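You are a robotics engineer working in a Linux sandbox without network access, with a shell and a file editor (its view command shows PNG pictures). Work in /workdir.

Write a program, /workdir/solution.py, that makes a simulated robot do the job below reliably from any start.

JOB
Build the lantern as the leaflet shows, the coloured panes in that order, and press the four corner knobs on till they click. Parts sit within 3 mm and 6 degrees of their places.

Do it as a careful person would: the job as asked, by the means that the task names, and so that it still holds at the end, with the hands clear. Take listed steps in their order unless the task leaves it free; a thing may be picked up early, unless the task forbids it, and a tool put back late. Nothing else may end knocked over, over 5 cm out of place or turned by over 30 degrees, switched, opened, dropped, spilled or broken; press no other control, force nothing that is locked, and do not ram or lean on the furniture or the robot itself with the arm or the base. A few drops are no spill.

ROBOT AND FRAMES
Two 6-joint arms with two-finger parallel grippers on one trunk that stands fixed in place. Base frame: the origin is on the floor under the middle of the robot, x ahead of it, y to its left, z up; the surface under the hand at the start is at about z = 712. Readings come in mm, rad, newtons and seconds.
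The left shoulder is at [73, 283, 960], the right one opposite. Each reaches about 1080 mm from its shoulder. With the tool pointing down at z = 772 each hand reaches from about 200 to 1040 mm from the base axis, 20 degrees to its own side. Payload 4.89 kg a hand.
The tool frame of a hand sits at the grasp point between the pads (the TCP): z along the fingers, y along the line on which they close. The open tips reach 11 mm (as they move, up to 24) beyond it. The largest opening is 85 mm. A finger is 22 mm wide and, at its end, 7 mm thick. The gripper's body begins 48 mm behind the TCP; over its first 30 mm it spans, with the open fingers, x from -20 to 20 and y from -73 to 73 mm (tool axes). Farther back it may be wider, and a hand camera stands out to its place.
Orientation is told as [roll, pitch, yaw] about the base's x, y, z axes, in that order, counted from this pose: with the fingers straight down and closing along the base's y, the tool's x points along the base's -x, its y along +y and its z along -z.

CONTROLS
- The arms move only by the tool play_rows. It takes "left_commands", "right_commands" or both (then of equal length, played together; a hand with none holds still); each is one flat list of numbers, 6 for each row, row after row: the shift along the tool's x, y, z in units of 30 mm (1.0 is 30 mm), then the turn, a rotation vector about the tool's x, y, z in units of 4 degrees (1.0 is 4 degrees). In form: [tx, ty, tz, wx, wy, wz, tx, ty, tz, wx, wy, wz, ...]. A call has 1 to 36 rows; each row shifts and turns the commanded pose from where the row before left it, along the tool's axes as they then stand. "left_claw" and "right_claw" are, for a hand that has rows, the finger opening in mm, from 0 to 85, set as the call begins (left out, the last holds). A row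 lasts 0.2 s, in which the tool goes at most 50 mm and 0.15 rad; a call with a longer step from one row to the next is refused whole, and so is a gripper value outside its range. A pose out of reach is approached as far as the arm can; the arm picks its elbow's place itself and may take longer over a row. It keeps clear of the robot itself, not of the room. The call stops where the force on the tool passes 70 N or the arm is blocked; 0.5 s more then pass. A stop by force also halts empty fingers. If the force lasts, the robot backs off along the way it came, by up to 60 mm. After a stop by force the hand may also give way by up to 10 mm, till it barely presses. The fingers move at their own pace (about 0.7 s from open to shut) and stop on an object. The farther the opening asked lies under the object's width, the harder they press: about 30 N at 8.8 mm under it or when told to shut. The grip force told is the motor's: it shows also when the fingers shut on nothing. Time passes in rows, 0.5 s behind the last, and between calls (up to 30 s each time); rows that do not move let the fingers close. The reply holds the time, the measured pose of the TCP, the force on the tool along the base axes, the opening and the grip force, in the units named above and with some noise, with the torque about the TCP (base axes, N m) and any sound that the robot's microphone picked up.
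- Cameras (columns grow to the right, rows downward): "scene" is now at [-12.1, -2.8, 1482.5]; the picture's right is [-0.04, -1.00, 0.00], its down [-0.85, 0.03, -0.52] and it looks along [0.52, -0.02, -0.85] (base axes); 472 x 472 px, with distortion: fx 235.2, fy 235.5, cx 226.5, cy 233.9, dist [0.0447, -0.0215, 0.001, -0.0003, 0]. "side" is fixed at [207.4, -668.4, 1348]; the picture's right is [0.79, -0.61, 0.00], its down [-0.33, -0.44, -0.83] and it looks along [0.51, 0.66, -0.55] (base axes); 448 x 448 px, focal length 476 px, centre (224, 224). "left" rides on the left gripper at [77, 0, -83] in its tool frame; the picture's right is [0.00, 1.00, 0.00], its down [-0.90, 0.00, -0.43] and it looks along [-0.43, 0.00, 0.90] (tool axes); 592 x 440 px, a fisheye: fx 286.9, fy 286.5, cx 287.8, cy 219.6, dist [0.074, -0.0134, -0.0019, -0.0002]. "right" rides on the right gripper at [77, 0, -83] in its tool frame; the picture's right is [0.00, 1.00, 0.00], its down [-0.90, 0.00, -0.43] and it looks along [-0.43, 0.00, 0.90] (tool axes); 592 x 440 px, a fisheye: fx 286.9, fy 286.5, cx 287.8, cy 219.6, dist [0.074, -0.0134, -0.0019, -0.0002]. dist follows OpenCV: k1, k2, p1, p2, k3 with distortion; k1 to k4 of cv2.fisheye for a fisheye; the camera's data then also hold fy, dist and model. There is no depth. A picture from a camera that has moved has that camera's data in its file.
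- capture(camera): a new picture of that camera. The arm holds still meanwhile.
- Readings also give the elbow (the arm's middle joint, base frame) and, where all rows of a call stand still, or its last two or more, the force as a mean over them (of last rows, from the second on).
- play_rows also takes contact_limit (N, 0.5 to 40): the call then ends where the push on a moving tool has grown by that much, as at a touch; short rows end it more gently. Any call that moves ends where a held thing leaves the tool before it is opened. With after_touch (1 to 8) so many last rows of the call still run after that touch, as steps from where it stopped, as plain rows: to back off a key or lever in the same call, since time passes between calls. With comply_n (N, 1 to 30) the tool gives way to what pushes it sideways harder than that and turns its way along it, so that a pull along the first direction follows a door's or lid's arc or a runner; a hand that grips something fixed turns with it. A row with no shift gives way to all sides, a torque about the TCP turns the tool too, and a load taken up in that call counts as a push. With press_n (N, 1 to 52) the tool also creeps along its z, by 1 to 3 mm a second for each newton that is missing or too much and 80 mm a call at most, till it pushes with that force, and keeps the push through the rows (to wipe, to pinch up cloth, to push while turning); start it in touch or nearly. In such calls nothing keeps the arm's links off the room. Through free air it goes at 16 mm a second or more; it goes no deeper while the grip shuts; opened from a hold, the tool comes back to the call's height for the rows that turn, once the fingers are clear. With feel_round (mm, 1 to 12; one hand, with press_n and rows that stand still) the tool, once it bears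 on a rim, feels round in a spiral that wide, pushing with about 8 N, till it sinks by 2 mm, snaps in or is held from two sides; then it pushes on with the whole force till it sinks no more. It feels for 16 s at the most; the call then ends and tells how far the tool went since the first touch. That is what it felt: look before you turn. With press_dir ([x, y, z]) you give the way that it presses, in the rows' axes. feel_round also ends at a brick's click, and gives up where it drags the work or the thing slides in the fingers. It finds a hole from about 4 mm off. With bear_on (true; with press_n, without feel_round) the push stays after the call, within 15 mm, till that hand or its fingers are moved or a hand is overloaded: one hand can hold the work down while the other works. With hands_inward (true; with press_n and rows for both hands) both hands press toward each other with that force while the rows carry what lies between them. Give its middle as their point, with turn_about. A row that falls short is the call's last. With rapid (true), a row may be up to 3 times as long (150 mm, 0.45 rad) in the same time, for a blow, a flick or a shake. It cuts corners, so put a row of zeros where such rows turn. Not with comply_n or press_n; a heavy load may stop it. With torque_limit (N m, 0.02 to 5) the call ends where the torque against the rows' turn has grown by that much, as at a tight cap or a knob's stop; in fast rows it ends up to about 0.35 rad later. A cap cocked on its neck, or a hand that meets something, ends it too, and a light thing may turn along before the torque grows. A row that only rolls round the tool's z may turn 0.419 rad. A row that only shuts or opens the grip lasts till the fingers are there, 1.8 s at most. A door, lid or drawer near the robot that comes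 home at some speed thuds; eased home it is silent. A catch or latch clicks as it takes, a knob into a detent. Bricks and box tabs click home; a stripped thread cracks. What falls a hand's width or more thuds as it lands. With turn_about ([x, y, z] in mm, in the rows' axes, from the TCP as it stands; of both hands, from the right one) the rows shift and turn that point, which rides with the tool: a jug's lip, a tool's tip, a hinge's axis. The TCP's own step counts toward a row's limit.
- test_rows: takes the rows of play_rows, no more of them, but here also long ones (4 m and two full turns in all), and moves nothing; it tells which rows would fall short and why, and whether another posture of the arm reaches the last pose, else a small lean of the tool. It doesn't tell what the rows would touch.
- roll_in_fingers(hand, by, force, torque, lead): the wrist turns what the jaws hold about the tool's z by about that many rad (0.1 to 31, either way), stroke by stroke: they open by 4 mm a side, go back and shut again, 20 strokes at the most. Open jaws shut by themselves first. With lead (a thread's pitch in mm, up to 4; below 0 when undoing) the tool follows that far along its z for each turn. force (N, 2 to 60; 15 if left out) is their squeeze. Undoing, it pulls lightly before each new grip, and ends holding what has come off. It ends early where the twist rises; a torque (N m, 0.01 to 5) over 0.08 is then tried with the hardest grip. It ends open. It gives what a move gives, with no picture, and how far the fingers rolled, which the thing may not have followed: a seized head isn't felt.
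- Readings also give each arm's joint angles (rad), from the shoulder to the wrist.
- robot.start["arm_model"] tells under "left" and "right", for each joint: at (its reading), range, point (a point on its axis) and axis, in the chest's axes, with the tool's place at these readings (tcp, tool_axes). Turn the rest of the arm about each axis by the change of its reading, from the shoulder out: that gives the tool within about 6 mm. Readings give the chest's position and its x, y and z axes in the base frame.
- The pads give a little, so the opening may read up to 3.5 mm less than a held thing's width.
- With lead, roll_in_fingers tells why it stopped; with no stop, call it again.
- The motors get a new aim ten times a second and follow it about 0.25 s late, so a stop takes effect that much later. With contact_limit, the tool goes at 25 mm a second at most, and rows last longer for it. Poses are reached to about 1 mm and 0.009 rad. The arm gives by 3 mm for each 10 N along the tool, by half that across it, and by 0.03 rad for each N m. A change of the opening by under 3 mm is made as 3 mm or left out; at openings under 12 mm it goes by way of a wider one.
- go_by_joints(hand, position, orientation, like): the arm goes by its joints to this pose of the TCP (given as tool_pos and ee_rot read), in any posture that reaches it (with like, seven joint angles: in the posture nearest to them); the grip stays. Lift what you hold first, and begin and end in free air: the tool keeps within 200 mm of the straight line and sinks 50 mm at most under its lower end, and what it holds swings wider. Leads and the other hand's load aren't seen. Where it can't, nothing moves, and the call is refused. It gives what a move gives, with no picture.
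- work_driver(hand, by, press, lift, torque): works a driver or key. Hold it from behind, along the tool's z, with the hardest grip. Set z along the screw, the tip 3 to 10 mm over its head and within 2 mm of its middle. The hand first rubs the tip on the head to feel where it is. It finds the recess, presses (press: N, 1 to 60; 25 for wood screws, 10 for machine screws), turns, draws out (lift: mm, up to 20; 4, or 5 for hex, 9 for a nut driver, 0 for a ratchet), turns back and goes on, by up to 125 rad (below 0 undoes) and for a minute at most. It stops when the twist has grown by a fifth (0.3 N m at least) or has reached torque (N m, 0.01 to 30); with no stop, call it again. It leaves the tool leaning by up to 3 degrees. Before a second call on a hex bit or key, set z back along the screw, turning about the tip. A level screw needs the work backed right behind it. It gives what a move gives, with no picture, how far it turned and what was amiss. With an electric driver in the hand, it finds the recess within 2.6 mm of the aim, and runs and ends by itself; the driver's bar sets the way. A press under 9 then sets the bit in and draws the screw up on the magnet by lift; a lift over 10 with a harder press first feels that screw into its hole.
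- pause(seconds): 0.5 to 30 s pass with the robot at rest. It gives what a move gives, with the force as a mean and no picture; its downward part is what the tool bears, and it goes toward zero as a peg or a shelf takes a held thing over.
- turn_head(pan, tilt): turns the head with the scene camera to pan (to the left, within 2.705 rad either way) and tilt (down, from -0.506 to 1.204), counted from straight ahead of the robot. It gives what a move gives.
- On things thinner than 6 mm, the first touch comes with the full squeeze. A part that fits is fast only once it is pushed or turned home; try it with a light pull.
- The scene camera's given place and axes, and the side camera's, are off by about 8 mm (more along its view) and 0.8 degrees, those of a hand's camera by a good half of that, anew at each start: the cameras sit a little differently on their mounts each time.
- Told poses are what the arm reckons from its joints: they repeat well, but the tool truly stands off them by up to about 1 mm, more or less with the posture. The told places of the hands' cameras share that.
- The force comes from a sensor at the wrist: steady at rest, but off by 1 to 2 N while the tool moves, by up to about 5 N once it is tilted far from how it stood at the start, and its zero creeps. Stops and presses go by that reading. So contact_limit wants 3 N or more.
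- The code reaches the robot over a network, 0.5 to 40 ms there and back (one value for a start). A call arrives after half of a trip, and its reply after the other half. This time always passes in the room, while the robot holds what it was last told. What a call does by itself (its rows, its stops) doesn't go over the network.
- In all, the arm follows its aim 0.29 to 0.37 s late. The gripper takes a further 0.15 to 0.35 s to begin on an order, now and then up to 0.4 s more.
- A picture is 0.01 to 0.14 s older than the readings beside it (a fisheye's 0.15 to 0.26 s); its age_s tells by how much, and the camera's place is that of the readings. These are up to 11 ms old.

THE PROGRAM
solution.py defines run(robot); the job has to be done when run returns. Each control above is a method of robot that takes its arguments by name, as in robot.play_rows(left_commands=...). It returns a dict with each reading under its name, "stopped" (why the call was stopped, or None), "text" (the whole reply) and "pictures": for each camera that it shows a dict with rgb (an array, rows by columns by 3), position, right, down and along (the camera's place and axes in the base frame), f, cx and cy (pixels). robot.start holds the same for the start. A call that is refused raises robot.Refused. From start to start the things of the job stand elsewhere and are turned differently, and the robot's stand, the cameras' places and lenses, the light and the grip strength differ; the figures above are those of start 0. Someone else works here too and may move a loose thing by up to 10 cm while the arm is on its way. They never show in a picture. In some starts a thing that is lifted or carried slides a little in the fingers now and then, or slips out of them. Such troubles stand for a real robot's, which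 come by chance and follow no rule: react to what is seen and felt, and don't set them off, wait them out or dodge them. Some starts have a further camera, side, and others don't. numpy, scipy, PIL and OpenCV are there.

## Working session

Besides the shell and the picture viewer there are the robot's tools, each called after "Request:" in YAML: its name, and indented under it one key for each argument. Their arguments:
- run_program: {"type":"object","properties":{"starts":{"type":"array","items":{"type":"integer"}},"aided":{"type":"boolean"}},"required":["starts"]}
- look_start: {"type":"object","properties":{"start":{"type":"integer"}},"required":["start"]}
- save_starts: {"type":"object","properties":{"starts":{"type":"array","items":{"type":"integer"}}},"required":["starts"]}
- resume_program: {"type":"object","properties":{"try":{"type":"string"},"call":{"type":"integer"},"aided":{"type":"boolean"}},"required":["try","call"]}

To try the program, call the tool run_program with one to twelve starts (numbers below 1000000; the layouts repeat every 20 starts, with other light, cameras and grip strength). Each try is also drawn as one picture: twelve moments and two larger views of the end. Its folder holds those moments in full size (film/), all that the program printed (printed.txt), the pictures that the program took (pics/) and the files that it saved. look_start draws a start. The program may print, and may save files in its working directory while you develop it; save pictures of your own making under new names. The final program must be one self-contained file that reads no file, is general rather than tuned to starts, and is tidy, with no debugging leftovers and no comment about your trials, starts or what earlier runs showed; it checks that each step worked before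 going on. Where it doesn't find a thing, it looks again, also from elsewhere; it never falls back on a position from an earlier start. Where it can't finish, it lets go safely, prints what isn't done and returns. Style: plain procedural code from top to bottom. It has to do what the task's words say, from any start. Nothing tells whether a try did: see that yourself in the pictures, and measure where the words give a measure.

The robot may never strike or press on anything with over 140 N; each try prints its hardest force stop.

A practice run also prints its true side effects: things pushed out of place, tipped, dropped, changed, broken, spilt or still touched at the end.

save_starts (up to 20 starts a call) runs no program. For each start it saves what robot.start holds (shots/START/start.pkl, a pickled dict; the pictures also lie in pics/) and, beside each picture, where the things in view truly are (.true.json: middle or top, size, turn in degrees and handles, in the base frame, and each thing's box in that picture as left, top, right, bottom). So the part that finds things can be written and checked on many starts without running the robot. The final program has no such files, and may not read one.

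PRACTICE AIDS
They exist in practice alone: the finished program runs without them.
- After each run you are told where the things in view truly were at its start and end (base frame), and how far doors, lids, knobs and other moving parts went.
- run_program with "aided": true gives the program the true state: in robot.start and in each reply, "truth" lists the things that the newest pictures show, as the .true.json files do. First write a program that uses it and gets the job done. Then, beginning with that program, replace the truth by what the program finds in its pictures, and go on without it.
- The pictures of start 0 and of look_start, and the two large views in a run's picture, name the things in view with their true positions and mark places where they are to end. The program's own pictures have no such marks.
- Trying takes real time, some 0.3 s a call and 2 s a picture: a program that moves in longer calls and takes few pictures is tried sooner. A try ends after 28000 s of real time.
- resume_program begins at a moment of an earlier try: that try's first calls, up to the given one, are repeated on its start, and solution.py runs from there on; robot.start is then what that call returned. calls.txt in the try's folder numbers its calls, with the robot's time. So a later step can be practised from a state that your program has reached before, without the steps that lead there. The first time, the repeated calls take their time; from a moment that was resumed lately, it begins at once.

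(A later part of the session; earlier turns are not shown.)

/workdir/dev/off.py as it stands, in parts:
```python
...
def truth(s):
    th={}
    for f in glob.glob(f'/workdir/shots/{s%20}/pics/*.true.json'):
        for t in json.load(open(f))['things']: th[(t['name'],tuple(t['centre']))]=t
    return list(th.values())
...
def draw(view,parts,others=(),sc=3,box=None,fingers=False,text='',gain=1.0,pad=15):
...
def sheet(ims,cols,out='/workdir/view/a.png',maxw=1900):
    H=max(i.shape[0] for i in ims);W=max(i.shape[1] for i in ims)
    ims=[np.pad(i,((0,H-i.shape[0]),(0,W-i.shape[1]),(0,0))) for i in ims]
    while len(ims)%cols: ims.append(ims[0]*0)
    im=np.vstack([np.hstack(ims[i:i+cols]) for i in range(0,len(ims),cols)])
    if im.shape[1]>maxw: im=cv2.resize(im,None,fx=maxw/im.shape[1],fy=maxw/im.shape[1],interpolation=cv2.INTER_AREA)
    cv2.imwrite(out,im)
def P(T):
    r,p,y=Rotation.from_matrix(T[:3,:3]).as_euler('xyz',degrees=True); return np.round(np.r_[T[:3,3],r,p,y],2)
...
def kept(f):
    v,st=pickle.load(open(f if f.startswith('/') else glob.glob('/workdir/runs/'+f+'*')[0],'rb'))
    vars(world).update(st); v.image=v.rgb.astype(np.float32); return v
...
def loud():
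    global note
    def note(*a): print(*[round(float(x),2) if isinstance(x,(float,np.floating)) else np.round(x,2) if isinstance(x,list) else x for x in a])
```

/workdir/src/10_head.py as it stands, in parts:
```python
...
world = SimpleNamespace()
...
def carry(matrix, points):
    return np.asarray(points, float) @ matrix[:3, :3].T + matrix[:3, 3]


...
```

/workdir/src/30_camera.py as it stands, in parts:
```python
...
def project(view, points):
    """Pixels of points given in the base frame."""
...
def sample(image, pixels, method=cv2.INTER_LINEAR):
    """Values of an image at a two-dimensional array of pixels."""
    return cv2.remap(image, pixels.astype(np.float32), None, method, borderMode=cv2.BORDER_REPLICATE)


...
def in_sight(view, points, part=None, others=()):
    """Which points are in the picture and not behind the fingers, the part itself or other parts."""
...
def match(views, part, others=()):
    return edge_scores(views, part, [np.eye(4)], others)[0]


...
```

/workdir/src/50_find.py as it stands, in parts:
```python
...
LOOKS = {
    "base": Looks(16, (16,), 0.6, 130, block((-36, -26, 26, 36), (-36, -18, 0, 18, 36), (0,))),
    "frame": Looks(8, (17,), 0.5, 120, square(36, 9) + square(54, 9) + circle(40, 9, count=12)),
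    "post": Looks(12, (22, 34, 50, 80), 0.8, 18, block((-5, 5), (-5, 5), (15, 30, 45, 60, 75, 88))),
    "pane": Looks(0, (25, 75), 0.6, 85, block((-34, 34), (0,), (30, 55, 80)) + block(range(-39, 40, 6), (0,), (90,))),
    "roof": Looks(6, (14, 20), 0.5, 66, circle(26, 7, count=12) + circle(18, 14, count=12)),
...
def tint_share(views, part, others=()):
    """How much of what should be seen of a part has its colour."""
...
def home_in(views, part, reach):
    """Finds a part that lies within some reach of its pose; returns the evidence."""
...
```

```bash
cd /workdir; cat src/70_handle.py src/80_steps.py
```

```text
# ---------------------------------------------------------------- measuring

def measure_loose(views, part, reach):
    """Measures a part that is not yet built in; tells whether it is really there."""
    score = home_in(views, part, reach)
    note(' loose', part.name, round(score, 2), P(part.pose))
    return score > 0.33


def measure_held(view, part, grasp):
    """Measures how a part sits in the fingers now; tells whether it is still there.

    It is taken to have slid along the fingers at most, unless the picture clearly shows more.
    """
    before, pivot = part.pose, grasp.centre
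    give = np.array({"light": (0.7, 0.5, 0.7, 2, 2, 0.1), "knob": (0.3, 0.3, 0.6, 0.7, 0.7, 0.1),
                     "roof": (0.7, 0.5, 0.7, 1.5, 1.5, 3)}.get(part.kind, (0.5, 0.3, 0.6, 0.4, 0.4, 0.4)))
    turns = [before @ pose(yaw=turn) for turn in (spread_of(12, 2) if part.kind == "roof" else (0,))]
    results = []
    for across, swings, slack, handicap in (((0,), (0,), 1, 0), (spread_of(4, 1), spread_of(15, 1.5), 3, 0.25 if part.kind == "knob" else 0.08)):
        moves = [slide @ pose(pitch=swing) for slide in shifts(across, (0,), np.arange(-8, 22, slack / 2)) for swing in swings]
        best_pose([view], part, turns, pivot @ np.array(moves) @ inverse(pivot))
        unmoved = np.linalg.norm(step_between(before @ pivot, part.pose @ pivot)[:3]) < 1.8 and part.kind != "roof" and slack == 1
        fit([view], [loose([part], slack * give, before if unmoved else None, pivot)], spans=(4, 3, 2, 2, 2))
        results.append((match([view], part) - handicap, part.pose))
    score, part.pose = max(results, key=lambda result: result[0])
    score *= min(1.0, tint_share([view], part) / 0.4)
    note(' held', part.name, round(score, 2), [r[0] for r in results], D(inverse(grasp.tool) @ pivot, part.pose @ pivot))
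    return score > 0.25


def measure_lantern(view):
    """Measures the lantern as built so far, all in one."""
    parts = built_parts()
    before = parts[0].pose
    level = at_height(upright(before), BOARD_Z + BASE_HEIGHT - 0.5)
    fit([view], [loose(parts, (1.0, 1.0, 0.7, 0.15, 0.15, 0.4), level)], world.parts, spans=(4, 3, 2, 2))
    note(' lantern', D(before, parts[0].pose), P(parts[0].pose), [round(match([view], part, world.parts), 2) for part in parts])


# ---------------------------------------------------------------- taking a part

def nudge(hand, x=0.0, y=0.0, z=0.0, step=5.0, **options):
    return move(hand, shifted(world.aim[hand], x, y, z), step, **options)


def line_up(hand, goal, **options):
    """Moves to a pose and takes out what is left sideways, in the whole millimetres that the arm can do."""
    if not move(hand, goal, 5, **options):
        return False
    miss = np.round(goal[:2, 3] - tool_of(hand)[:2, 3])
    return not miss.any() or nudge(hand, *miss)


def hover_over(part, goals):
    """Brings a hand above a part, measures the part from there and returns a grasp that suits it, or None."""
    for _ in range(3):
        grasp, planned_for = plan(part, goals), part.pose
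        if grasp is None:
            return None
        note('take', part.name, grasp.hand, round(grasp.cost, 1), P(resting(part) @ grasp.tool @ TOOL_DOWN), '->', P(goals[grasp.goal] @ grasp.tool @ TOOL_DOWN))
        call_up(grasp.hand)
        if not travel(grasp.hand, shifted(resting(part) @ grasp.tool, z=65), GRIPS[part.kind].opening):
            return None
        grasp.views = [look(grasp.hand)]
        keep(part.name + '_h', grasp.views[0])
        if not measure_loose(grasp.views, part, 8):
            return None
        change = step_between(planned_for, part.pose)
        if np.linalg.norm(change[:3]) < 8 and np.linalg.norm(change[3:]) < np.radians(8):
            return grasp
    return None


def take(part, goals):
    """Picks a part up in a way that suits one of the goals; returns the grasp, or None if it was not taken."""
    grip, grasp = GRIPS[part.kind], hover_over(part, goals)
    if grasp is None:
        return None
    hand = grasp.hand
    move(hand, at_height(resting(part) @ grasp.tool, world.aim[hand][2, 3]))
    if move(hand, shifted(resting(part) @ grasp.tool, z=12), 5, rest=1, contact_limit=8):
        views = grasp.views + [look(hand)]
        keep(part.name + '_g', views[1])
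        if evidence(views[1:], part) > 0.15 and measure_loose(views, part, 3):
            tool = resting(part) @ grasp.tool
            line_up(hand, shifted(tool, z=6))
            if not move(hand, at_height(world.aim[hand], tool[2, 3]), 2, contact_limit=6):
                nudge(hand, z=1)
            x, _, z = carry(inverse(tool_of(hand)), tool[:3, 3])
            width = set_claw(hand, 36 if part.kind == "light" else 0, 4)
            note(' gripped', width, world.reply[hand + "_finger_force"], force_on(hand), x, z)
            if abs(width - grip.width) < 2.5:
                grasp.origin = resting(part)
                part.hand, part.pose = hand, pose((x, 0, z)) @ inverse(grasp.tool)
                nudge(hand, z=26, step=4)
                return grasp
            set_claw(hand, grip.opening)
    nudge(hand, z=65, step=20)
    return None


# ---------------------------------------------------------------- placing a part

# How far above its seat a part begins to enter, and how far off it may be there.
SEATS = {"post": (TENON, 0.5), "light": (4, 1.2), "pane": (POST_HEIGHT, 0.6), "frame": (16, 1.8), "knob": (7, 0.7), "roof": (PLUG, 1.0)}


def offset_from(goal, part):
    """How far a held part is from a goal, along the axes of the base frame."""
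    return (tool_of(part.hand) @ part.pose)[:3, 3] - goal[:3, 3]


def bring_over(part, grasp, seat, entry):
    """Carries a part to just above its seat, measuring both on the way; tells whether it is still held."""
    hand, base = grasp.hand, the("base")
    travel(hand, shifted(base.pose @ seat @ grasp.tool, z=entry + 34))
    for height in (entry + 14, entry + 4):
        view = look(hand)
        there = measure_held(view, part, grasp)
        measure_lantern(view)
        keep(part.name + '_a', view)
        if not there:
            return False
        move(hand, shifted(base.pose @ seat @ inverse(part.pose), z=height), 5, rest=1, contact_limit=6)
    return True


def feel_in(part, goal, entry, play):
    """Lowers a held part until it has entered its seat, trying the likeliest places round the measured one."""
    hand = part.hand
    errors = np.array(block(spread_of(3.5, 0.14), spread_of(3.5, 0.14), (0,)))
    along, across = (errors @ tool_of(hand)[:3, :2]).T
    errors, steps = errors[:, :2], np.array(block(range(-5, 6), range(-5, 6), (0,)))[:, :2]
    belief = np.exp(-(along / 0.7) ** 2 - (across / 0.5) ** 2) + 0.04 * np.exp(-(along / 2.0) ** 2 - (across / 1.2) ** 2)

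    def fits(place):
        return np.exp(-(np.abs(errors - place).max(axis=1) / (play + 0.15)) ** 3)

    move(hand, shifted(goal @ inverse(part.pose), z=entry + 2.5), 5, contact_limit=6)
    for _ in range(7):
        here = offset_from(goal, part)
        step = max(steps, key=lambda step: belief @ fits(here[:2] + step))
        if step.any():
            nudge(hand, *step)
        free = nudge(hand, z=entry - 5 - here[2], step=0.8, contact_limit=5)
        reached = offset_from(goal, part)
        note('  probe', step, free, reached - (0, 0, entry), force_on(hand), D(goal, tool_of(hand) @ part.pose)[3:])
        if reached[2] < entry - 2.5:
            return True
        belief *= 1 - 0.9 * fits(reached[:2])
        nudge(hand, z=3)
    return False


def slide_home(part, goal):
    """Lowers a part that has entered its seat until it bears; where it binds, the hand gives way sideways."""
    hand = part.hand
    for limit in (8, 10, 14, 18):
        if offset_from(goal, part)[2] > 6:
            nudge(hand, z=4 - offset_from(goal, part)[2], step=3, contact_limit=limit)
        free = nudge(hand, z=-offset_from(goal, part)[2] - 3.5, step=1, contact_limit=limit - 4)
        note(' seated', free, offset_from(goal, part), force_on(hand))
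        if offset_from(goal, part)[2] < {"pane": 3.5, "knob": 4.2}.get(part.kind, 2.2):
            return True
        push = force_on(hand)[:2]
        nudge(hand, *np.sign(push) * (np.abs(push) > 2.5), z=1)
    return False


def let_go(part):
    hand = part.hand
    part.pose, part.hand = tool_of(hand) @ part.pose, None
    set_claw(hand, GRIPS[part.kind].opening)
    nudge(hand, z=50, step=15, rest=1)


def set_down(part, grasp, goal):
    """Puts a held part down on the board or back into its holder, and lets go."""
    entry = {"post": 12, "pane": 19}.get(part.kind, 0)
    travel(grasp.hand, shifted(goal @ grasp.tool, z=entry + 30))
    measure_held(look(grasp.hand), part, grasp)
    if entry:
        feel_in(part, goal, entry, 0.6)
    else:
        move(grasp.hand, shifted(goal @ inverse(part.pose), z=5), 5, contact_limit=6)
    slide_home(part, goal)
    let_go(part)


def way_stations(part, goals):
    """Clear places on the board from which a part can go on to its goals, at all turns."""
    heights = height_maps(part)[1]
    places = [world.board @ pose(spot) for spot in block(range(-100, 101, 25), range(-300, 301, 25), (LOOKS[part.kind].foot,))]
    ring = [point for radius in (1, 15, 30, 45) for point in circle(radius + LOOKS[part.kind].size / 2 - 9, 1 - LOOKS[part.kind].foot)]
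    places = [place for place in places if headroom(heights, carry(place, ring)) > 0 and apart(place, the("base").pose) > 150]
    places.sort(key=lambda place: np.hypot(place[0, 3] - 500, place[1, 3]) + 0.3 * apart(place, part.pose))
    for place in places[:24:4]:
        stations = turns_of(place, GRIPS[part.kind].turns)
        if plan(new_part(part.name, place), goals) and plan(part, stations):
            return stations
    return []


def turns_of(place, turns):
    return [place @ pose(yaw=turn) for turn in turns]


def forget(part):
    world.parts = [other for other in world.parts if other is not part]


def fetch(part, goals):
    """Takes a part for one of some goals, if need be by way of a clear place; returns the grasp or None."""
    if not plan(part, goals) and part.kind not in ("post", "pane"):
        stations = way_stations(part, goals)
        grasp = take(part, stations)
        note('relay', len(stations), grasp is not None)
        if grasp is None:
            return None
        set_down(part, grasp, stations[grasp.goal])
    return take(part, goals)


def sits_right(hand, part, seat):
    """Whether a part that was let go is seen on its seat, from the hand's place or from two more."""
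    base = the("base")
    middle = carry(base.pose @ seat, np.mean(LOOKS[part.kind].core, axis=0))
    for swing in (None, 60, -60):
        view = look(hand) if swing is None else look_at(hand, middle, bearing(hand, middle) + swing, 930, ahead=24)
        if view:
            if swing is not None:
                measure_lantern(view)
            part.pose, part.built = base.pose @ seat, True
            fit([view], [loose([part], (1, 1, 1, 1, 1, 2))], world.parts)
            score, miss = evidence([view], part), step_between(base.pose @ seat, part.pose)
            note(' check', part.name, round(score, 2), D(base.pose @ seat, part.pose))
            keep(part.name + '_c', view)
            part.pose, part.built = base.pose @ seat, score > 0.4 and np.linalg.norm(miss[:3]) < 2.5
            if part.built:
                return True
    return False


def put_in(part, grasp, seat):
    """Brings a held part to its seat and lets go of it; tells whether it sits there."""
    entry, play = SEATS[part.kind]
    for _ in range(3):
        if not bring_over(part, grasp, seat, entry):
            note('LOST', part.name, width_of(grasp.hand))
            let_go(part)
            return False
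        goal = the("base").pose @ seat
        if feel_in(part, goal, entry, play) and slide_home(part, goal):
            let_go(part)
            return sits_right(grasp.hand, part, seat)
        nudge(grasp.hand, z=entry + 10 - offset_from(goal, part)[2], step=4)
    set_down(part, grasp, grasp.origin)
    return False


def install(name, choose):
    """Builds in one part of a name; `choose` names a part and its seats, as poses in the frame of the base."""
    for _ in range(6):
        search(name)
        spare = [part for part in parts_named(name) if not part.built]
        if not spare:
            raise Unfinished(f"no {name} is to be seen")
        part, seats = choose(spare)
        grasp = fetch(part, [the("base").pose @ seat for seat in seats])
        if grasp and put_in(part, grasp, seats[grasp.goal]):
            return part
        note('AGAIN', name)
        forget(part)
    raise Unfinished(f"a {name} would not go into its place")


# ---------------------------------------------------------------- the leaflet's steps

PANE_SIDES = {"blue pane": 0, "green pane": -90, "yellow pane": 180, "red pane": 90}
FRAME_TOP = POST_HEIGHT + FRAME_HEIGHT


def vacant(seats, name):
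    taken = [part.pose for part in built_parts() if part.name == name]
    return [seat for seat in seats if all(apart(the("base").pose @ seat, place) > 20 for place in taken)]


def read_grooves(posts):
    """A close look at some posts from both sides, to see which way their grooves face."""
    middle = np.mean([post.pose[:3, 3] for post in posts], axis=0) + (0, 0, 50)
    hand = min(HANDS, key=lambda hand: np.linalg.norm(middle - world.shoulder[hand]))
    views = [view for aside in (70, -70) if (view := look_at(hand, middle + (0, aside, 0), 0, 885, ahead=24))]
    for post in 2 * posts if views else ():
        measure_loose(views, post, 5)
        turn_to_grooves(views, post)
        post.grooves_read = True


def next_post(posts):
    """Pairs posts and corners so that all can be reached with the grooves facing inwards; far corners go first."""
    unread = [post for post in posts if not hasattr(post, "grooves_read")]
    if unread:
        read_grooves(unread)
    seats = vacant([pose((x, y, 0), 90 * quarter) for quarter, (x, y) in enumerate(CORNERS)], "post")
    plans = [[plan(post, [the("base").pose @ seat]) for seat in seats] for post in posts]
    costs = np.array([[option.cost if option else 1e3 for option in row] for row in plans])
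    pairs = zip(*linear_sum_assignment(costs))
    post, seat = min(pairs, key=lambda pair: (costs[pair] == 1e3, 0.1 * posts[pair[0]].pose[0, 3] - seats[pair[1]][0, 3]))
    return posts[post], [seats[seat]]


def next_knob(knobs):
    """The knob farthest from the robot, while there are still most corners to choose from."""
    corners = vacant([pose((x, y, FRAME_TOP)) for x, y in CORNERS], "knob")
    return max(knobs, key=lambda knob: knob.pose[0, 3]), [seat for corner in corners for seat in turns_of(corner, ALL_ROUND)]


def only(seat, turns):
    return lambda parts: (parts[0], turns_of(seat, turns))


def has_clicked():
    return world.sounds.rfind("snap") > world.sounds.rfind("pop")


def press_knob(knob):
    """Presses a knob down with the shut fingertips, harder and harder until it clicks."""
    top = carry(knob.pose, (0, 0, KNOB[-1][1]))
    stances = [(hand, pose(top, bearing(hand, top), -lean) @ TOOL_DOWN @ pose((0, 0, -fingertip(0))))
               for lean in (0, 8, 16) for hand in sorted(HANDS, key=lambda hand: apart(world.aim[hand], knob.pose))]
    hand, tool = next((hand, tool) for hand, tool in stances if stretch(hand, shifted(tool, z=25)) < MAX_STRETCH)
    call_up(hand)
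    travel(hand, shifted(tool, z=25), 0)
    for _ in range(2):
        line_up(hand, shifted(tool, z=7), rest=2, contact_limit=8)
        nudge(hand, z=-12, step=1, contact_limit=4)
        for force in (12, 20, 28, 36, 44, 52):
            nudge(hand, rest=5, press_n=force, press_dir=(-tool[2, :3]).tolist())
            note('  press', force, tool_of(hand)[:3, 3] - tool[:3, 3], force_on(hand))
            if has_clicked():
                break
        nudge(hand, z=25, step=8)
        if has_clicked():
            return True
    return False


def build():
    for _ in CORNERS:
        install("post", next_post)
    mark('posts')
    install("light", only(pose((0, 0, -4)), ALL_ROUND))
    mark('light')
    for name, side in PANE_SIDES.items():
        install(name, only(pose(yaw=side) @ pose((0, CORNER, 0)), (0, 180)))
    mark('panes')
    install("frame", only(pose((0, 0, POST_HEIGHT)), QUARTERS))
    mark('frame')
    for _ in CORNERS:
        world.sounds = ""
        if not press_knob(install("knob", next_knob)):
            raise Unfinished("a knob did not click")
    mark('knobs')
    install("roof", only(pose((0, 0, FRAME_TOP)), QUARTERS))
    mark('roof')


def run(robot):
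    begin(robot)
    try:
        survey()
        mark('survey')
        build()
        print("The lantern is built.")
    except Unfinished as reason:
        print("Not finished:", reason)
        note('UNFINISHED', reason)
    for hand in HANDS:
        park(hand)
```

```bash
cd /workdir; cat dev/hook.py dev/build.sh dev/resume.sh dev/sum.py dev/f.sh dev/off.py; ls runs; ls runs/018_start13 | head -50
```

```text
# ---- dev hooks
import pickle, os, time, traceback
np.set_printoptions(precision=2,suppress=True,linewidth=200)
LOG=open('log.txt','w')
CALLS=[0]
def note(*a):
    print(f"[{CALLS[0]}]",*[round(float(x),2) if isinstance(x,(float,np.floating)) else [round(float(y),2) for y in x] if isinstance(x,list) and x and isinstance(x[0],(float,np.floating)) else x for x in a],file=LOG,flush=True)
def P(T):
    r,p,y=Rotation.from_matrix(T[:3,:3]).as_euler('xyz',degrees=True); return np.round(np.r_[T[:3,3],r,p,y],1)
def D(a,b):
    s=step_between(a,b); return np.round(np.r_[s[:3],np.degrees(s[3:])],2)
def state(): return {k:v for k,v in vars(world).items() if k not in('robot','reply')}
def keep(name,view):
    v=SimpleNamespace(**{**vars(view),'image':None,'flow':None,'hues':None})
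    pickle.dump((v,state()),open(f"k{CALLS[0]:03d}_{name.replace(' ','_')}.pkl",'wb'))
def mark(name):
    note('MARK',name,'t',world.reply['t'],'cpu',round(time.process_time()))
    pickle.dump(state(),open(f'state_{name}.pkl','wb'))
class Spy:
    def __init__(s,r): s.r=r; s.start=r.start; s.Refused=r.Refused
    def __getattr__(s,n):
        f=getattr(s.r,n)
        def g(**k):
            CALLS[0]+=1
            o=f(**k)
            extra={a:b for a,b in o.items() if a not in s.start and not any(w in a for w in('joints allow','mean force','mean torque','stopped','text'))}
            if n!='capture' and (extra or (o['stopped'] and 'contact_limit' not in k)): note('  !!',str(o['stopped'])[:150],str(extra)[:200])
            return o
        return g
_run=run
def run(robot):
    robot=Spy(robot)
    if 'RESUME' in globals():
        world.robot,world.reply=robot,robot.start
        vars(world).update(pickle.loads(RESUME)); CALLS[0]=RESUME_CALL
        resumed()
    else: _run(robot)
#!/bin/bash
cd /workdir; cat src/[0-9]*.py "$@" > solution.py; python3 -m py_compile solution.py && wc -l solution.py
#!/bin/bash
# usage: resume.sh run_dir mark file_with_resumed
cd /workdir
call=$(grep "MARK $2 " runs/$1/log.txt | head -1 | sed 's/\[\([0-9]*\)\].*/\1/')
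python3 - <<P > /tmp/r.py
print(open('dev/hook.py').read()); print("RESUME =",repr(open('runs/$1/state_$2.pkl','rb').read())); print("RESUME_CALL = $call"); print(open('$3').read())
P
dev/build.sh /tmp/r.py; echo call $call
import sys,re,glob
for d in sorted(glob.glob(f'/workdir/runs/{sys.argv[1]}_start*'),key=lambda d:int(d.split('start')[1])):
    L=open(d+'/log.txt').read().split('\n'); out=[];n=0;sl=0;hs=[];again=0
    for l in L:
        m=re.match(r'\[(\d+)\] +(\S+) ?(.*)',l)
        if not m: continue
        c,k,r=m.groups()
        if k=='take': n=0;hs=[];sl=0;se=0;hand=r.split(' left')[0]!=r
        if k=='probe': n+=1
        if k=='seated': se+=1
        if k=='held':
            hs.append(float(re.search(r' (-?\d\.\d+) ',' '+r).group(1))); sl=[float(x) for x in r.split('[')[-1].strip(' ]').split()]
        if k=='check':
            name=r.split(' 0')[0].split(' -0')[0]; sc=re.search(r'-?\d\.\d+',r).group(0)
            big=f" slid{np_}" if (np_:=[round(x,1) for x in sl] if sl and (max(map(abs,sl[:3]))>2 or max(map(abs,sl[3:]))>3) else '') else ''
            out.append(f"{name[:2]}{'L' if hand else 'R'}:{n}{'s%d'%se if se>1 else ''}{'(h%.2f)'%min(hs) if hs and min(hs)<.45 else ''}{'(c'+sc+')' if float(sc)<.5 else ''}{big}")
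        if k=='press': f=r.split()[0]
        if k=='!!' and 'snap' in r: out.append('snap')
        elif k=='!!': out.append(f'!!{c}:'+r[:70])
        if k in('AGAIN','LOST','UNFINISHED','relay'): out.append(f'{k}@{c} {r}')
        if k=='MARK' and 'roof' in r: out.append('DONE '+c+' '+r[5:])
    print(d.split('start')[1]+':',' '.join(out))
f () 
{ 
    awk -F'[][]' -v a=$2 -v b=$3 '$2>=a && $2<=b' runs/$1/log.txt | grep -v -E 'lantern|grooves' | cut -c1-150 | sed 's/  */ /g'
}
import glob,pickle,json,os,sys,time
for _f in sorted(glob.glob('/workdir/src/[0-9]*.py')): exec(compile(open(_f).read(),_f,'exec'))
def note(*a): pass
def keep(*a): pass
np.set_printoptions(precision=2,suppress=True,linewidth=170)
STARTS=[0,3,5,6,10,11,13,18,19]
def truth(s):
    th={}
    for f in glob.glob(f'/workdir/shots/{s%20}/pics/*.true.json'):
        for t in json.load(open(f))['things']: th[(t['name'],tuple(t['centre']))]=t
    return list(th.values())
def true_of(s,name): return [t for t in truth(s) if name in t['name']]
def true_B(s):
    f=true_of(s,'frame')[0]['centre']; return np.array([f[0]+115,f[1]+170,734.])
def view_from(d):
    world.reply=dict(world.reply); world.reply[d['hand']+'_width']=d['width']
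    return make_view(d['hand'],d['pic'])
def load(s):
    st=pickle.load(open(f'/workdir/shots/{s}/start.pkl','rb'))
    begin(SimpleNamespace(start=st))
    V={'L':make_view('left',st['pictures']['left']),'R':make_view('right',st['pictures']['right'])}
    for k,d in pickle.load(open(glob.glob(f'/workdir/runs/01[01]_start{s}/views.pkl')[0],'rb')).items(): V[k]=view_from(d)
    return V
def draw(view,parts,others=(),sc=3,box=None,fingers=False,text='',gain=1.0,pad=15):
    px=[project(view,carry(place_in(view,p),outline(view,p,others)[0])) for p in parts]
    allp=np.vstack(px) if px else np.zeros((0,2))
    if box is None: box=[*(allp.min(0)-pad),*(allp.max(0)+pad)] if len(allp) else [0,0,592,440]
    x0,y0,x1,y1=[int(v) for v in np.clip(box,0,[592,440,592,440])]
    im=cv2.resize(np.clip(view.image[y0:y1,x0:x1,::-1]*gain,0,255).astype(np.uint8),None,fx=sc,fy=sc,interpolation=cv2.INTER_CUBIC)
    f=lambda p:tuple(np.round((p-(x0,y0)+.5)*sc-.5).astype(int).tolist())
    for q,c in zip(px,itertools.cycle([(0,255,0),(255,255,0),(255,0,255)])):
        for p in q: cv2.circle(im,f(p),0 if sc<4 else 1,c,-1)
    if fingers:
        for s_ in view.fingers:
            h=cv2.convexHull(project(view,carry(view.tool,s_.corners)).astype(np.float32))[:,0]
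            cv2.polylines(im,[np.array([f(p) for p in h])],True,(0,0,255),1)
    im=np.ascontiguousarray(im[::-1,::-1]); cv2.putText(im,text,(3,14),0,.5,(0,255,255),1)
    return im
def sheet(ims,cols,out='/workdir/view/a.png',maxw=1900):
    H=max(i.shape[0] for i in ims);W=max(i.shape[1] for i in ims)
    ims=[np.pad(i,((0,H-i.shape[0]),(0,W-i.shape[1]),(0,0))) for i in ims]
    while len(ims)%cols: ims.append(ims[0]*0)
    im=np.vstack([np.hstack(ims[i:i+cols]) for i in range(0,len(ims),cols)])
    if im.shape[1]>maxw: im=cv2.resize(im,None,fx=maxw/im.shape[1],fy=maxw/im.shape[1],interpolation=cv2.INTER_AREA)
    cv2.imwrite(out,im)
def P(T):
    r,p,y=Rotation.from_matrix(T[:3,:3]).as_euler('xyz',degrees=True); return np.round(np.r_[T[:3,3],r,p,y],2)
def D(a,b):
    s=step_between(a,b); return np.round(np.r_[s[:3],np.degrees(s[3:])],2)
def load_cal(s):
    V=load(s); m=pickle.load(open('/workdir/dev/mounts.pkl','rb'))
    for h in HANDS: world.mount[h]=m[s,h]
    return V
def old(f,hand,width=85.2):
    p=pickle.load(open('/workdir/runs/'+f+'.pkl','rb'))
    return view_from(dict(hand=hand,pic=p,width=width))
def hand_of(f):
    p=pickle.load(open('/workdir/runs/'+f+'.pkl','rb')); return 'left' if abs(p['cx']-287.8)<.05 and abs(p['f']-286.9)<.05 and abs(p['cy']-219.6)<.05 else '?'
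def kept(f):
    v,st=pickle.load(open(f if f.startswith('/') else glob.glob('/workdir/runs/'+f+'*')[0],'rb'))
    vars(world).update(st); v.image=v.rgb.astype(np.float32); return v
def refinger(v,w): v.fingers=[solid(s) for s in gripper_solids(w)]
def grasp_of(part):
    best=min(grasps_of(part.kind),key=lambda g:np.linalg.norm(step_between(inverse(g[2]),part.pose)*[.1,.1,.1,57,57,57])+.01*g[0])
    return SimpleNamespace(centre=best[1],tool=best[2],hand=part.hand)
def loud():
    global note
    def note(*a): print(*[round(float(x),2) if isinstance(x,(float,np.floating)) else np.round(x,2) if isinstance(x,list) else x for x in a])
002_start0
003_start0
004_start0
005_start0
006_start0
007_start0
008_start1
008_start2
008_start3
008_start4
008_start5
008_start6
009_start1
009_start3
010_start0
010_start3
011_start10
011_start11
011_start13
011_start18
011_start19
011_start3
011_start5
011_start6
012_start18
013_start0
014_start0
015_start0
015_start10
016_start10
017_start10
018_start0
018_start10
018_start13
018_start3
calls.txt
film
film.png
k043_post_h.pkl
k046_post_g.pkl
k055_post_a.pkl
k057_post_a.pkl
k065_post_c.pkl
k086_post_h.pkl
k089_post_g.pkl
k097_post_a.pkl
k099_post_a.pkl
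k108_post_c.pkl
k112_post_h.pkl
k115_post_g.pkl
k122_post_a.pkl
k156_post_h.pkl
k188_post_h.pkl
k220_post_h.pkl
k252_post_h.pkl
k284_post_h.pkl
log.txt
pics
printed.txt
solution.py
state_survey.pkl
```

```bash
cd /workdir; . dev/f.sh; f 018_start13 100 160; sed -n 110,128p runs/018_start13/calls.txt | cut -c1-260; echo; grep -n '!!' runs/018_start*/log.txt | cut -c1-200
```

```text
[102] probe [0 0] False [-0.13 -0.2 -1.76] [ 1.3 0.2 -1.1] [-0.02 -0.09 -0.03]
[104] probe [0 0] True [-0.01 -0.3 -5.16] [-0.1 1.1 -0.4] [-0.02 -0.03 -0.03]
[105] seated False [-0.03 -0.5 0.14] [ 0.7 0.1 -0.5]
[108] check post 0.83 [-0.27 -0.54 -0.22 -0.08 0.02 0.3 ]
[108] take post left 1.7 [749.4 180. 810.7 0. 0. -90.4] -> [ 707.6 -102.4 813.8 0. 0. -0.3]
[112] loose post 0.57 [750.2 180. 730. 0. -0.1 -0.5]
[115] loose post 0.61 [750.2 179.9 729.6 -0.1 -0. -0.4]
[118] gripped 17.9 39.0 [0.31 0.23 0.26] -0.29 0.23
[121] !! stopped in row 7 (left hand): the held thing left the tool; the commanded pose is now the measured one {}
[122] held post -0.0 [-0.0, -0.02] [-0.41 0.02 8.42 -0.03 0.08 0.01]
[122] LOST post 0.0
[124] AGAIN post
[144] found post 0.31 [716.3 108.1 730. -0.3 -0.1 -1.1]
[151] loose post -0.02 [716.8 108.7 730.2 -0. 0. 1.1]
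[151] loose post -0.03 [716.9 108.8 730.1 -0. -0. 90.7]
[151] take post right 1.7 [716.9 108.8 811. 0. 0. 0.7] -> [ 708.4 -198. 814.6 0. -0. 90.1]
[156] loose post 0.03 [718.2 110.5 730. 0.4 -0.1 90. ]
[156] AGAIN post
110 188.9 s play_rows
111 189.9 s play_rows
112 189.9 s capture
113 190.9 s play_rows
114 193.9 s play_rows
115 193.9 s capture
116 195.2 s play_rows
117 196.4 s play_rows
118 198.8 s play_rows
119 200.9 s play_rows
120 201.9 s play_rows
121 204.0 s play_rows
122 204.0 s capture
123 206.2 s play_rows
124 207.9 s play_rows
125 209.2 s play_rows
126 212.8 s play_rows
127 216.5 s play_rows
128 216.5 s capture

runs/018_start0/log.txt:171:[345]   !! None {'heard': 'snap'}
runs/018_start0/log.txt:186:[377]   !! None {'heard': 'snap'}
runs/018_start0/log.txt:195:[403]   !! stopped in row 5 (right hand): the held thing left the tool; the commanded pose is now the measured one {}
runs/018_start10/log.txt:181:[366]   !! None {'heard': 'snap'}
runs/018_start10/log.txt:194:[396]   !! None {'heard': 'snap'}
runs/018_start10/log.txt:211:[439]   !! None {'heard': 'snap'}
runs/018_start10/log.txt:226:[474]   !! None {'heard': 'snap'}
runs/018_start13/log.txt:3:[23]   !! None {'left hand out of reach, approached as far as the arm can': 'row 18 (row 18: joint 3 at its end (1 is at the shoulder); short by 11.0 mm and 0.0 rad)'}
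runs/018_start13/log.txt:72:[121]   !! stopped in row 7 (left hand): the held thing left the tool; the commanded pose is now the measured one {}
runs/018_start3/log.txt:337:[832]   !! stopped in row 5 (right hand): the held thing left the tool; the commanded pose is now the measured one {'heard': 'thud'}
```

```bash
cd /workdir; . dev/f.sh; f 018_start0 325 345; echo; f 018_start3 215 330 | grep -v probe
```

```text
[326] gripped 18.9 30.0 [-1.39 1.02 1.16] -0.41 0.46
[330] held knob 0.78 [0.78, 0.56] [-0.46 -0.1 0.8 0.06 -0.03 -0. ]
[332] held knob 0.77 [0.77, 0.54] [-0.57 -0.15 0.96 0.16 -0.04 -0. ]
[335] probe [0 0] True [-0.27 -0.03 -4.31] [-1.2 0.8 1.6] [ 0.46 -0.06 -0.26]
[336] seated False [0.23 0.47 1.99] [-0.6 0.3 2.5]
[339] check knob 0.55 [ 0.42 -0.11 0.16 -0.02 0.02 -0.07]
[344] press 12 [0.56 0.05 0.72] [-1.81 0.95 9.79]
[345] !! None {'heard': 'snap'}
[345] press 20 [ 0.96 -0.65 -0.48] [-2.09 1.56 18.26]

[215] held light 0.74 [0.76, 0.68] [-0.79 -0.06 0.26 0.58 -0.21 0. ]
[220] seated False [0.36 0.21 0.51] [0.6 0.3 0.8]
[223] check light 0.83 [-0.19 0.05 -0.05 -0.03 0.9 -0.09]
[223] MARK light t 349.2 cpu 25
[223] take blue pane right 1.6 [ 761.4 -507. 796.9 0. 0. -89.8] -> [ 756.3 -152.1 811.9 -0.1 -0.1 -0.4]
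[226] loose blue pane 0.62 [ 760.4 -509.9 718. -1.7 0.2 90.7]
[229] loose blue pane 0.65 [ 760.7 -506.6 718. -1.9 0.1 90.2]
[233] gripped 2.6 27.5 [-0.86 0.39 0.84] 0.28 0.79
[237] held blue pane 0.88 [0.88, 0.81] [ 0.68 -0.1 0.83 0.07 0.06 -0.1 ]
[239] held blue pane 0.88 [0.88, 0.8] [ 0.59 -0.11 0.91 0.11 -0.03 -0.08]
[266] held blue pane 0.87 [0.87, 0.79] [ 0.66 -0.11 0.81 0.09 0.09 -0.09]
[268] held blue pane 0.85 [0.85, 0.77] [ 0.51 -0.1 0.96 0.11 -0.04 -0.08]
[295] held blue pane 0.88 [0.88, 0.8] [ 0.56 -0.11 0.77 0.11 0.27 -0.07]
[297] held blue pane 0.88 [0.88, 0.8] [ 0.47 -0.11 0.83 0.12 0.26 -0.06]
[323] held blue pane 0.69 [0.69, 0.62] [ 0.7 -0.13 0.81 0.08 0.02 0.07]
[327] seated False [-0.69 0.59 -0.82] [-0.3 -0.1 0.9]
[329] AGAIN blue pane
```

```bash
cd /workdir; grep -h grooves runs/018_start*/log.txt | awk '{$1=$1};1' | paste - - - - | cut -c1-200; grep -n -B1 grooves runs/018_start3/log.txt | head -20; ls runs/018_start3/pics | head -50 | tr '\n' ' '; python3 - <<'E'
import json,glob
exec(open('/workdir/dev/off.py').read())
for t in truth(0): print(t['name'],t['centre'],t.get('size'),{k:v for k,v in t.items() if k not in('name','centre','size','box')})
E
```

```text
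[38] grooves [ 0.18 0.12 0. -0.08]	[38] grooves [ 0.24 0.12 0. -0.08]	[38] grooves [ 0.24 -0.08 0. 0.12]	[38] grooves [ 0.24 -0.08 0. 0.01]
[38] grooves [ 0.18 0.12 0. -0.08]	[38] grooves [ 0.24 0.12 0. -0.08]	[38] grooves [ 0.12 0.24 -0.08 0. ]	[38] grooves [ 0.01 0.24 -0.08 0. ]
[38] grooves [ 0.24 0.12 0. -0.08]	[38] grooves [ 0.24 -0.08 0. 0.08]	[38] grooves [ 0.24 0.12 0. -0.08]	[38] grooves [ 0.24 -0.08 0. 0.12]
[38] grooves [ 0.24 0.12 0. -0.08]	[38] grooves [ 0.07 0.24 -0.08 0. ]	[38] grooves [ 0.24 0.12 0. -0.08]	[38] grooves [ 0.12 0.24 -0.08 0. ]
[38] grooves [ 0.19 0.12 0. -0.08]	[38] grooves [ 0.24 0.12 0. -0.08]	[38] grooves [ 0.24 -0.08 0. 0.05]	[38] grooves [ 0.24 -0.08 0. 0.12]
[38] grooves [ 0.19 0.12 0. -0.08]	[38] grooves [ 0.24 0.12 0. -0.08]	[38] grooves [ 0.04 0.24 -0.08 0. ]	[38] grooves [ 0.12 0.24 -0.08 0. ]
[83] grooves [ 0.24 -0.07 0. 0.12]	[83] grooves [ 0.12 0.24 -0.07 0. ]	[151] grooves [-0.16 -0.08 0. -0.08]	[151] grooves [-0.08 0. -0.08 -0.16]
[183] grooves [-0.16 -0.08 0. -0.07]	[183] grooves [ 0. -0.07 -0.16 -0.08]	[215] grooves [-0.16 -0.08 0. -0.08]	[215] grooves [-0.08 0. -0.08 -0.16]
[247] grooves [-0.16 -0.08 0. -0.06]	[247] grooves [ 0. -0.08 -0.16 -0.08]	[279] grooves [-0.16 -0.08 0. -0.08]	[279] grooves [-0.08 0. -0.08 -0.16]
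[38] grooves [ 0.24 0.12 0. -0.08]	[38] grooves [ 0.16 0.12 0. -0.08]	[38] grooves [ 0.24 -0.08 0. 0.12]	[38] grooves [ 0.24 -0.08 0. -0.08]
[38] grooves [ 0.24 0.12 0. -0.08]	[38] grooves [ 0.16 0.12 0. -0.08]	[38] grooves [ 0.12 0.24 -0.08 0. ]	[38] grooves [ 0.24 -0.08 0. -0.08]
21-[38]  loose post 0.7 [750.2  59.5 729.5   0.   -0.3  -0.3]
22:[38] grooves [ 0.24  0.12  0.   -0.08]
23-[38]  loose post 0.65 [750.1 129.5 729.6   0.1  -0.2  -0.5]
24:[38] grooves [ 0.16  0.12  0.   -0.08]
25-[38]  loose post 0.6 [825.   59.3 729.7  -0.   -0.3   0.3]
26:[38] grooves [ 0.24 -0.08  0.    0.12]
27-[38]  loose post 0.62 [825.1 129.4 729.8   0.1  -0.3   0.7]
28:[38] grooves [ 0.24 -0.08  0.   -0.08]
29-[38]  loose post 0.7 [750.2  59.5 729.5   0.   -0.3  -0.3]
30:[38] grooves [ 0.24  0.12  0.   -0.08]
31-[38]  loose post 0.65 [750.1 129.5 729.6   0.1  -0.2  -0.5]
32:[38] grooves [ 0.16  0.12  0.   -0.08]
33-[38]  loose post 0.64 [824.9  59.2 729.7   0.2  -0.1 -89.8]
34:[38] grooves [ 0.12  0.24 -0.08  0.  ]
35-[38]  loose post 0.62 [825.1 129.4 729.8   0.1  -0.3   0.7]
36:[38] grooves [ 0.24 -0.08  0.   -0.08]
000_left.json 000_left.png 000_right.json 000_right.png 000_scene.json 000_scene.png 000_side.json 000_side.png 002_left.json 002_left.png 004_right.json 004_right.png 007_left.json 007_left.png 009_right.json 009_right.png 014_right.json 014_right.png 017_right.json 017_right.png 019_right.json 019_right.png 022_right.json 022_right.png 024_right.json 024_right.png 031_left.json 031_left.png 033_left.json 033_left.png 036_left.json 036_left.png 038_left.json 038_left.png 041_left.json 041_left.png 045_left.json 045_left.png 048_left.json 048_left.png 055_right.json 055_right.png 059_right.json 059_right.png 070_right.json 070_right.png 072_right.json 072_right.png 091_right.json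 091_right.png grooved lantern post [775.0, 280.0, 778.0] [18.0, 18.0, 119.0] {'yaw': -90.0, 'tilt': 0, 'foot_top_z': [719.0, 838.0]}
grooved lantern post [775.0, 210.0, 778.0] [18.0, 18.0, 119.0] {'yaw': -90.0, 'tilt': 0, 'foot_top_z': [719.0, 838.0]}
grooved lantern post [700.0, 280.0, 778.0] [18.0, 18.0, 119.0] {'yaw': 0.0, 'tilt': 0, 'foot_top_z': [719.0, 838.0]}
grooved lantern post [700.0, 210.0, 778.0] [18.0, 18.0, 119.0] {'yaw': 0.0, 'tilt': 0, 'foot_top_z': [719.0, 838.0]}
red resin pane [779.0, -355.0, 763.0] [85.0, 3.0, 90.0] {'yaw': -90.0, 'tilt': 2, 'foot_top_z': [718.0, 808.0]}
yellow resin pane [709.0, -220.0, 763.0] [85.0, 3.0, 90.0] {'yaw': -90.0, 'tilt': 2, 'foot_top_z': [718.0, 808.0]}
green resin pane [779.0, -220.0, 763.0] [85.0, 3.0, 90.0] {'yaw': -90.0, 'tilt': 2, 'foot_top_z': [718.0, 808.0]}
blue resin pane [709.0, -355.0, 763.0] [85.0, 3.0, 90.0] {'yaw': -90.0, 'tilt': 2, 'foot_top_z': [718.0, 808.0]}
battery tea light [519.0, -17.0, 735.0] [38.0, 38.0, 36.0] {'yaw': -168.0, 'tilt': 21, 'foot_top_z': [710.0, 760.0]}
lantern top frame [590.0, -220.0, 730.0] [120.0, 120.0, 9.0] {'yaw': -90.0, 'tilt': 0, 'foot_top_z': [726.0, 735.0]}
copper lantern roof [627.0, -359.0, 744.0] [66.0, 66.0, 52.0] {'yaw': -115.0, 'tilt': 0, 'foot_top_z': [718.0, 770.0]}
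corner knob [707.0, 165.0, 728.0] [19.0, 19.0, 20.0] {'yaw': 160.0, 'tilt': 0, 'foot_top_z': [718.0, 738.0]}
corner knob [570.0, 167.0, 728.0] [19.0, 19.0, 20.0] {'yaw': -77.0, 'tilt': 0, 'foot_top_z': [718.0, 738.0]}
corner knob [817.0, 213.0, 722.0] [19.0, 19.0, 20.0] {'yaw': -170.0, 'tilt': 0, 'foot_top_z': [712.0, 732.0]}
corner knob [565.0, 264.0, 728.0] [19.0, 19.0, 20.0] {'yaw': -115.0, 'tilt': 0, 'foot_top_z': [718.0, 738.0]}
lantern base [705.0, -50.0, 726.0] [130.0, 130.0, 16.0] {'yaw': -90.0, 'tilt': 0, 'foot_top_z': [718.0, 734.0]}
```

```bash
cd /workdir; python3 - <<'E'
import cv2,numpy as np
ims=[cv2.imread(f'runs/018_start3/pics/{n}_left.png')[::-1,::-1] for n in('036','038')]
cv2.imwrite('view/a.png',cv2.resize(np.hstack([i[:330,90:500] for i in ims]),None,fx=1.9,fy=1.9,interpolation=cv2.INTER_CUBIC))
E
```

```text
(no output)
```

View /workdir/view/a.png

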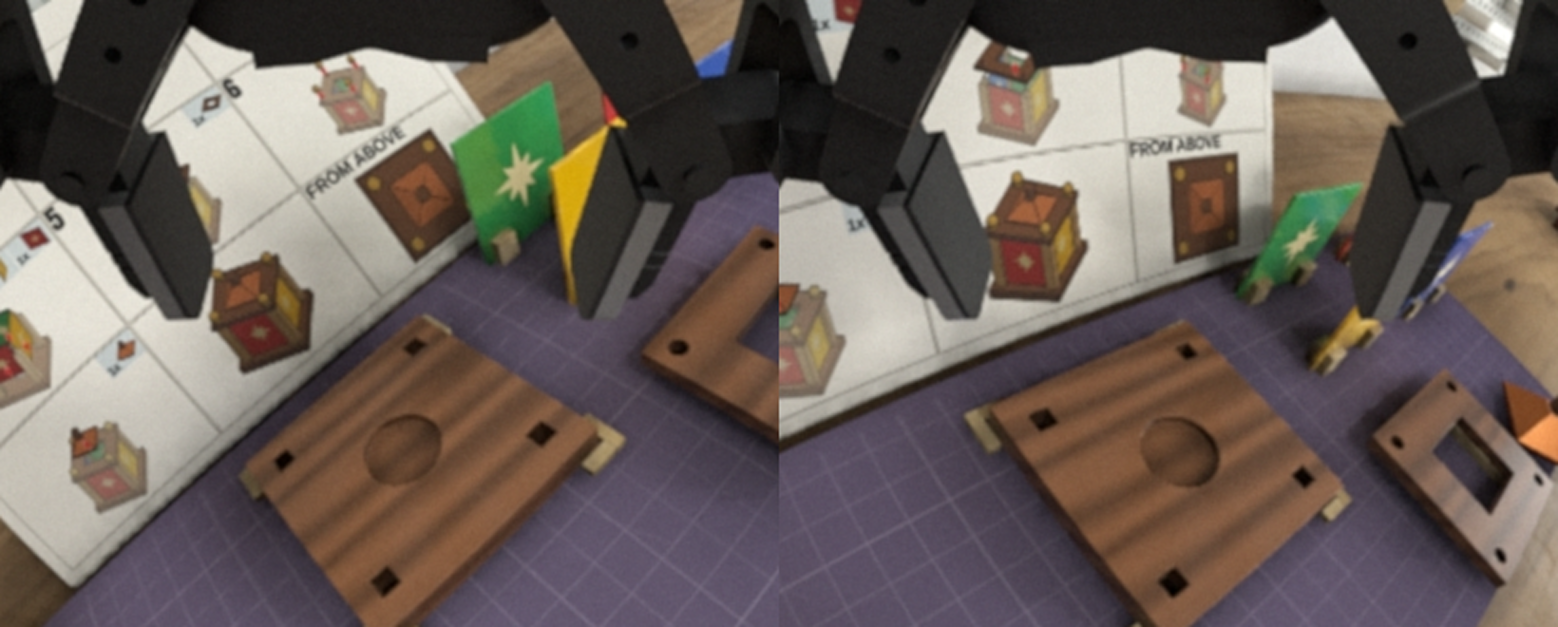

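```bash
cd /workdir; python3 - <<'E'
import cv2,numpy as np
ims=[cv2.imread(f'runs/018_start3/pics/{n}_left.png')[::-1,::-1] for n in('045','048')]
cv2.imwrite('view/a.png',cv2.resize(np.hstack([i[:330,90:500] for i in ims]),None,fx=1.9,fy=1.9,interpolation=cv2.INTER_CUBIC))
E
sed -n 30,42p runs/018_start3/calls.txt | tr '\n' ';'
```

```text
30 51.7 s play_rows;31 51.7 s capture;32 55.4 s play_rows;33 55.4 s capture;34 66.5 s play_rows;35 70.7 s play_rows;36 70.7 s capture;37 72.4 s play_rows;38 72.5 s capture;39 76.6 s play_rows;40 80.5 s play_rows;41 85.7 s play_rows;42 88.4 s play_rows;
```

View /workdir/view/a.png

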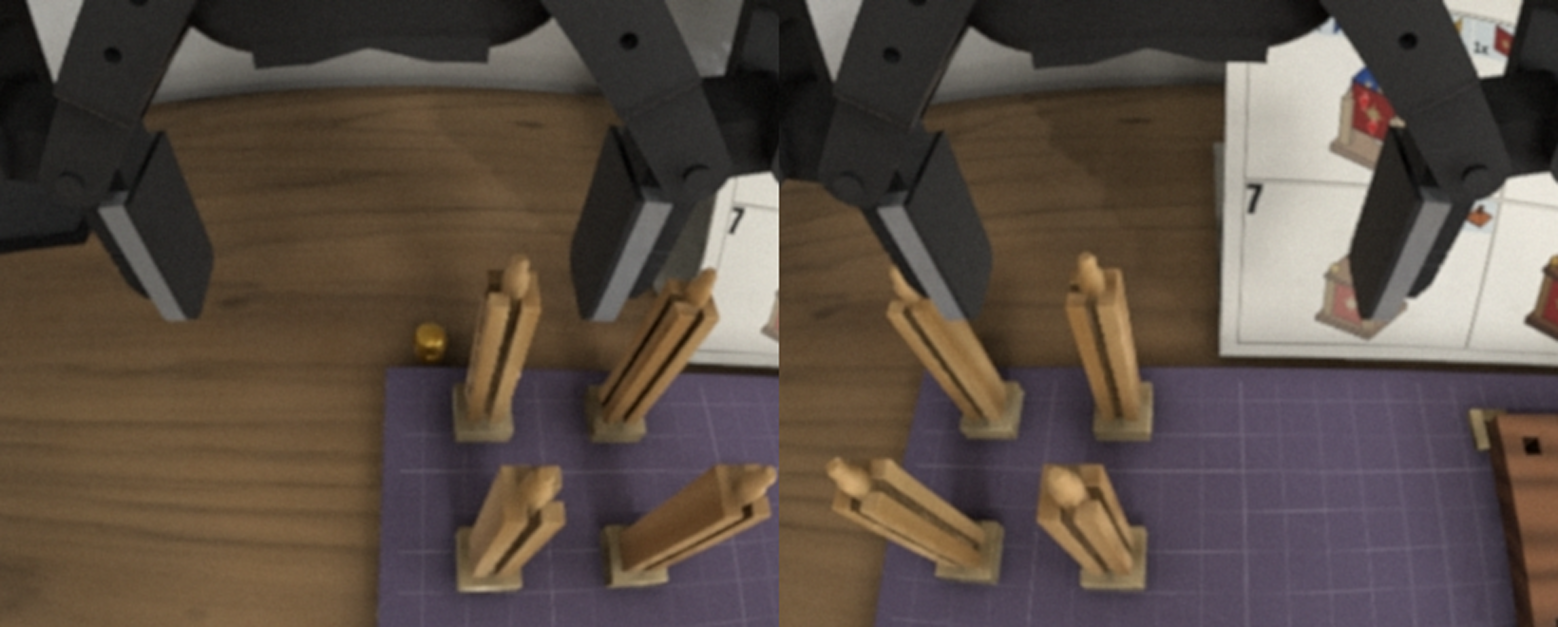

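```bash
cd /workdir; . dev/f.sh; f 018_start13 65 86 | head; f 018_start0 217 224; f 018_start0 279 284;  f 018_start0 379 383; python3 - <<'E'
exec(open('/workdir/dev/off.py').read())
v=kept('018_start0/k220')
p=[q for q in world.parts if q.name=='yellow pane'][0]
print(P(p.pose)); loud()
im0=draw(v,[p],world.parts,sc=3,pad=60)
s=home_in([v],p,8); print(s,match([v],p,world.parts),tint_share([v],p,world.parts),P(p.pose))
sp=carry(p.pose,LOOKS['pane'].core); px=project(v,sp); print(in_sight(v,sp,None,[o for o in world.parts if o is not p]).astype(int)); print(sample(v.hues,px[None])[0][::2]); print(world.board_colour)
sheet([im0],1)
E
```

```text
[65] check post 0.83 [-0.17 -0.42 -0.02 0.23 -0.28 -0.13]
[65] take post left 8.3 [824.4 111. 812.3 0. -10. -89.4] -> [ 801.4 -102.8 816.5 0. -10. -0.1]
[68] AGAIN post
[77] found post 0.59 [825.2 110.2 729.6 0. -0.2 -1.3]
[83] loose post 0.64 [825.2 110.2 729.3 -0.1 -0.1 0.1]
[83] loose post 0.69 [825.2 110.2 729.2 0.1 -0.1 -89.9]
[83] take post left 8.3 [825.2 111.3 811.7 -0. -10. -89.9] -> [ 801.4 -102.8 816.5 0. -10. -0.1]
[86] loose post 0.65 [824.8 109.5 729.9 -0.1 -0.3 -90.2]
[220] loose yellow pane 0.0 [ 710.1 -220.4 718. -0.2 -0.5 89.7]
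[220] AGAIN yellow pane
[279] check red pane 0.84 [ 0. 0.14 -0.05 -0.11 -0.03 0.02]
[279] MARK panes t 450.9 cpu 32
[279] take frame left 1.2 [ 634.3 -220.8 743.7 0. 0. -89.9] -> [705.5 -6.9 843.4 0.1 0.2 0.2]
[282] AGAIN frame
[381] AGAIN knob
[ 709.99 -220.82  718.7    -0.21   -0.55   90.01]
0.0 0.549620364062372 0.0 [ 710.11 -220.44  718.01   -0.2    -0.45   89.7 ]
[1 1 1 1 1 1 1 1 1 1 1 1 1 1 1 1 1 1 1 1]
[[ 0.06 -0.6   0.58]
 [ 0.12 -0.41  0.21]
 [ 0.05 -0.17  0.42]
 [ 0.06 -0.49  0.54]
 [ 0.11 -0.4   0.26]
 [ 0.04 -0.6   0.64]
 [ 0.06 -0.47  0.56]
 [ 0.07 -0.22  0.4 ]
 [ 0.05 -0.15  0.29]
 [ 0.13 -0.32 -0.17]]
{'left': array([4.44, 4.33, 4.53], dtype=float32), 'right': array([4.31, 4.14, 4.29], dtype=float32)}
```

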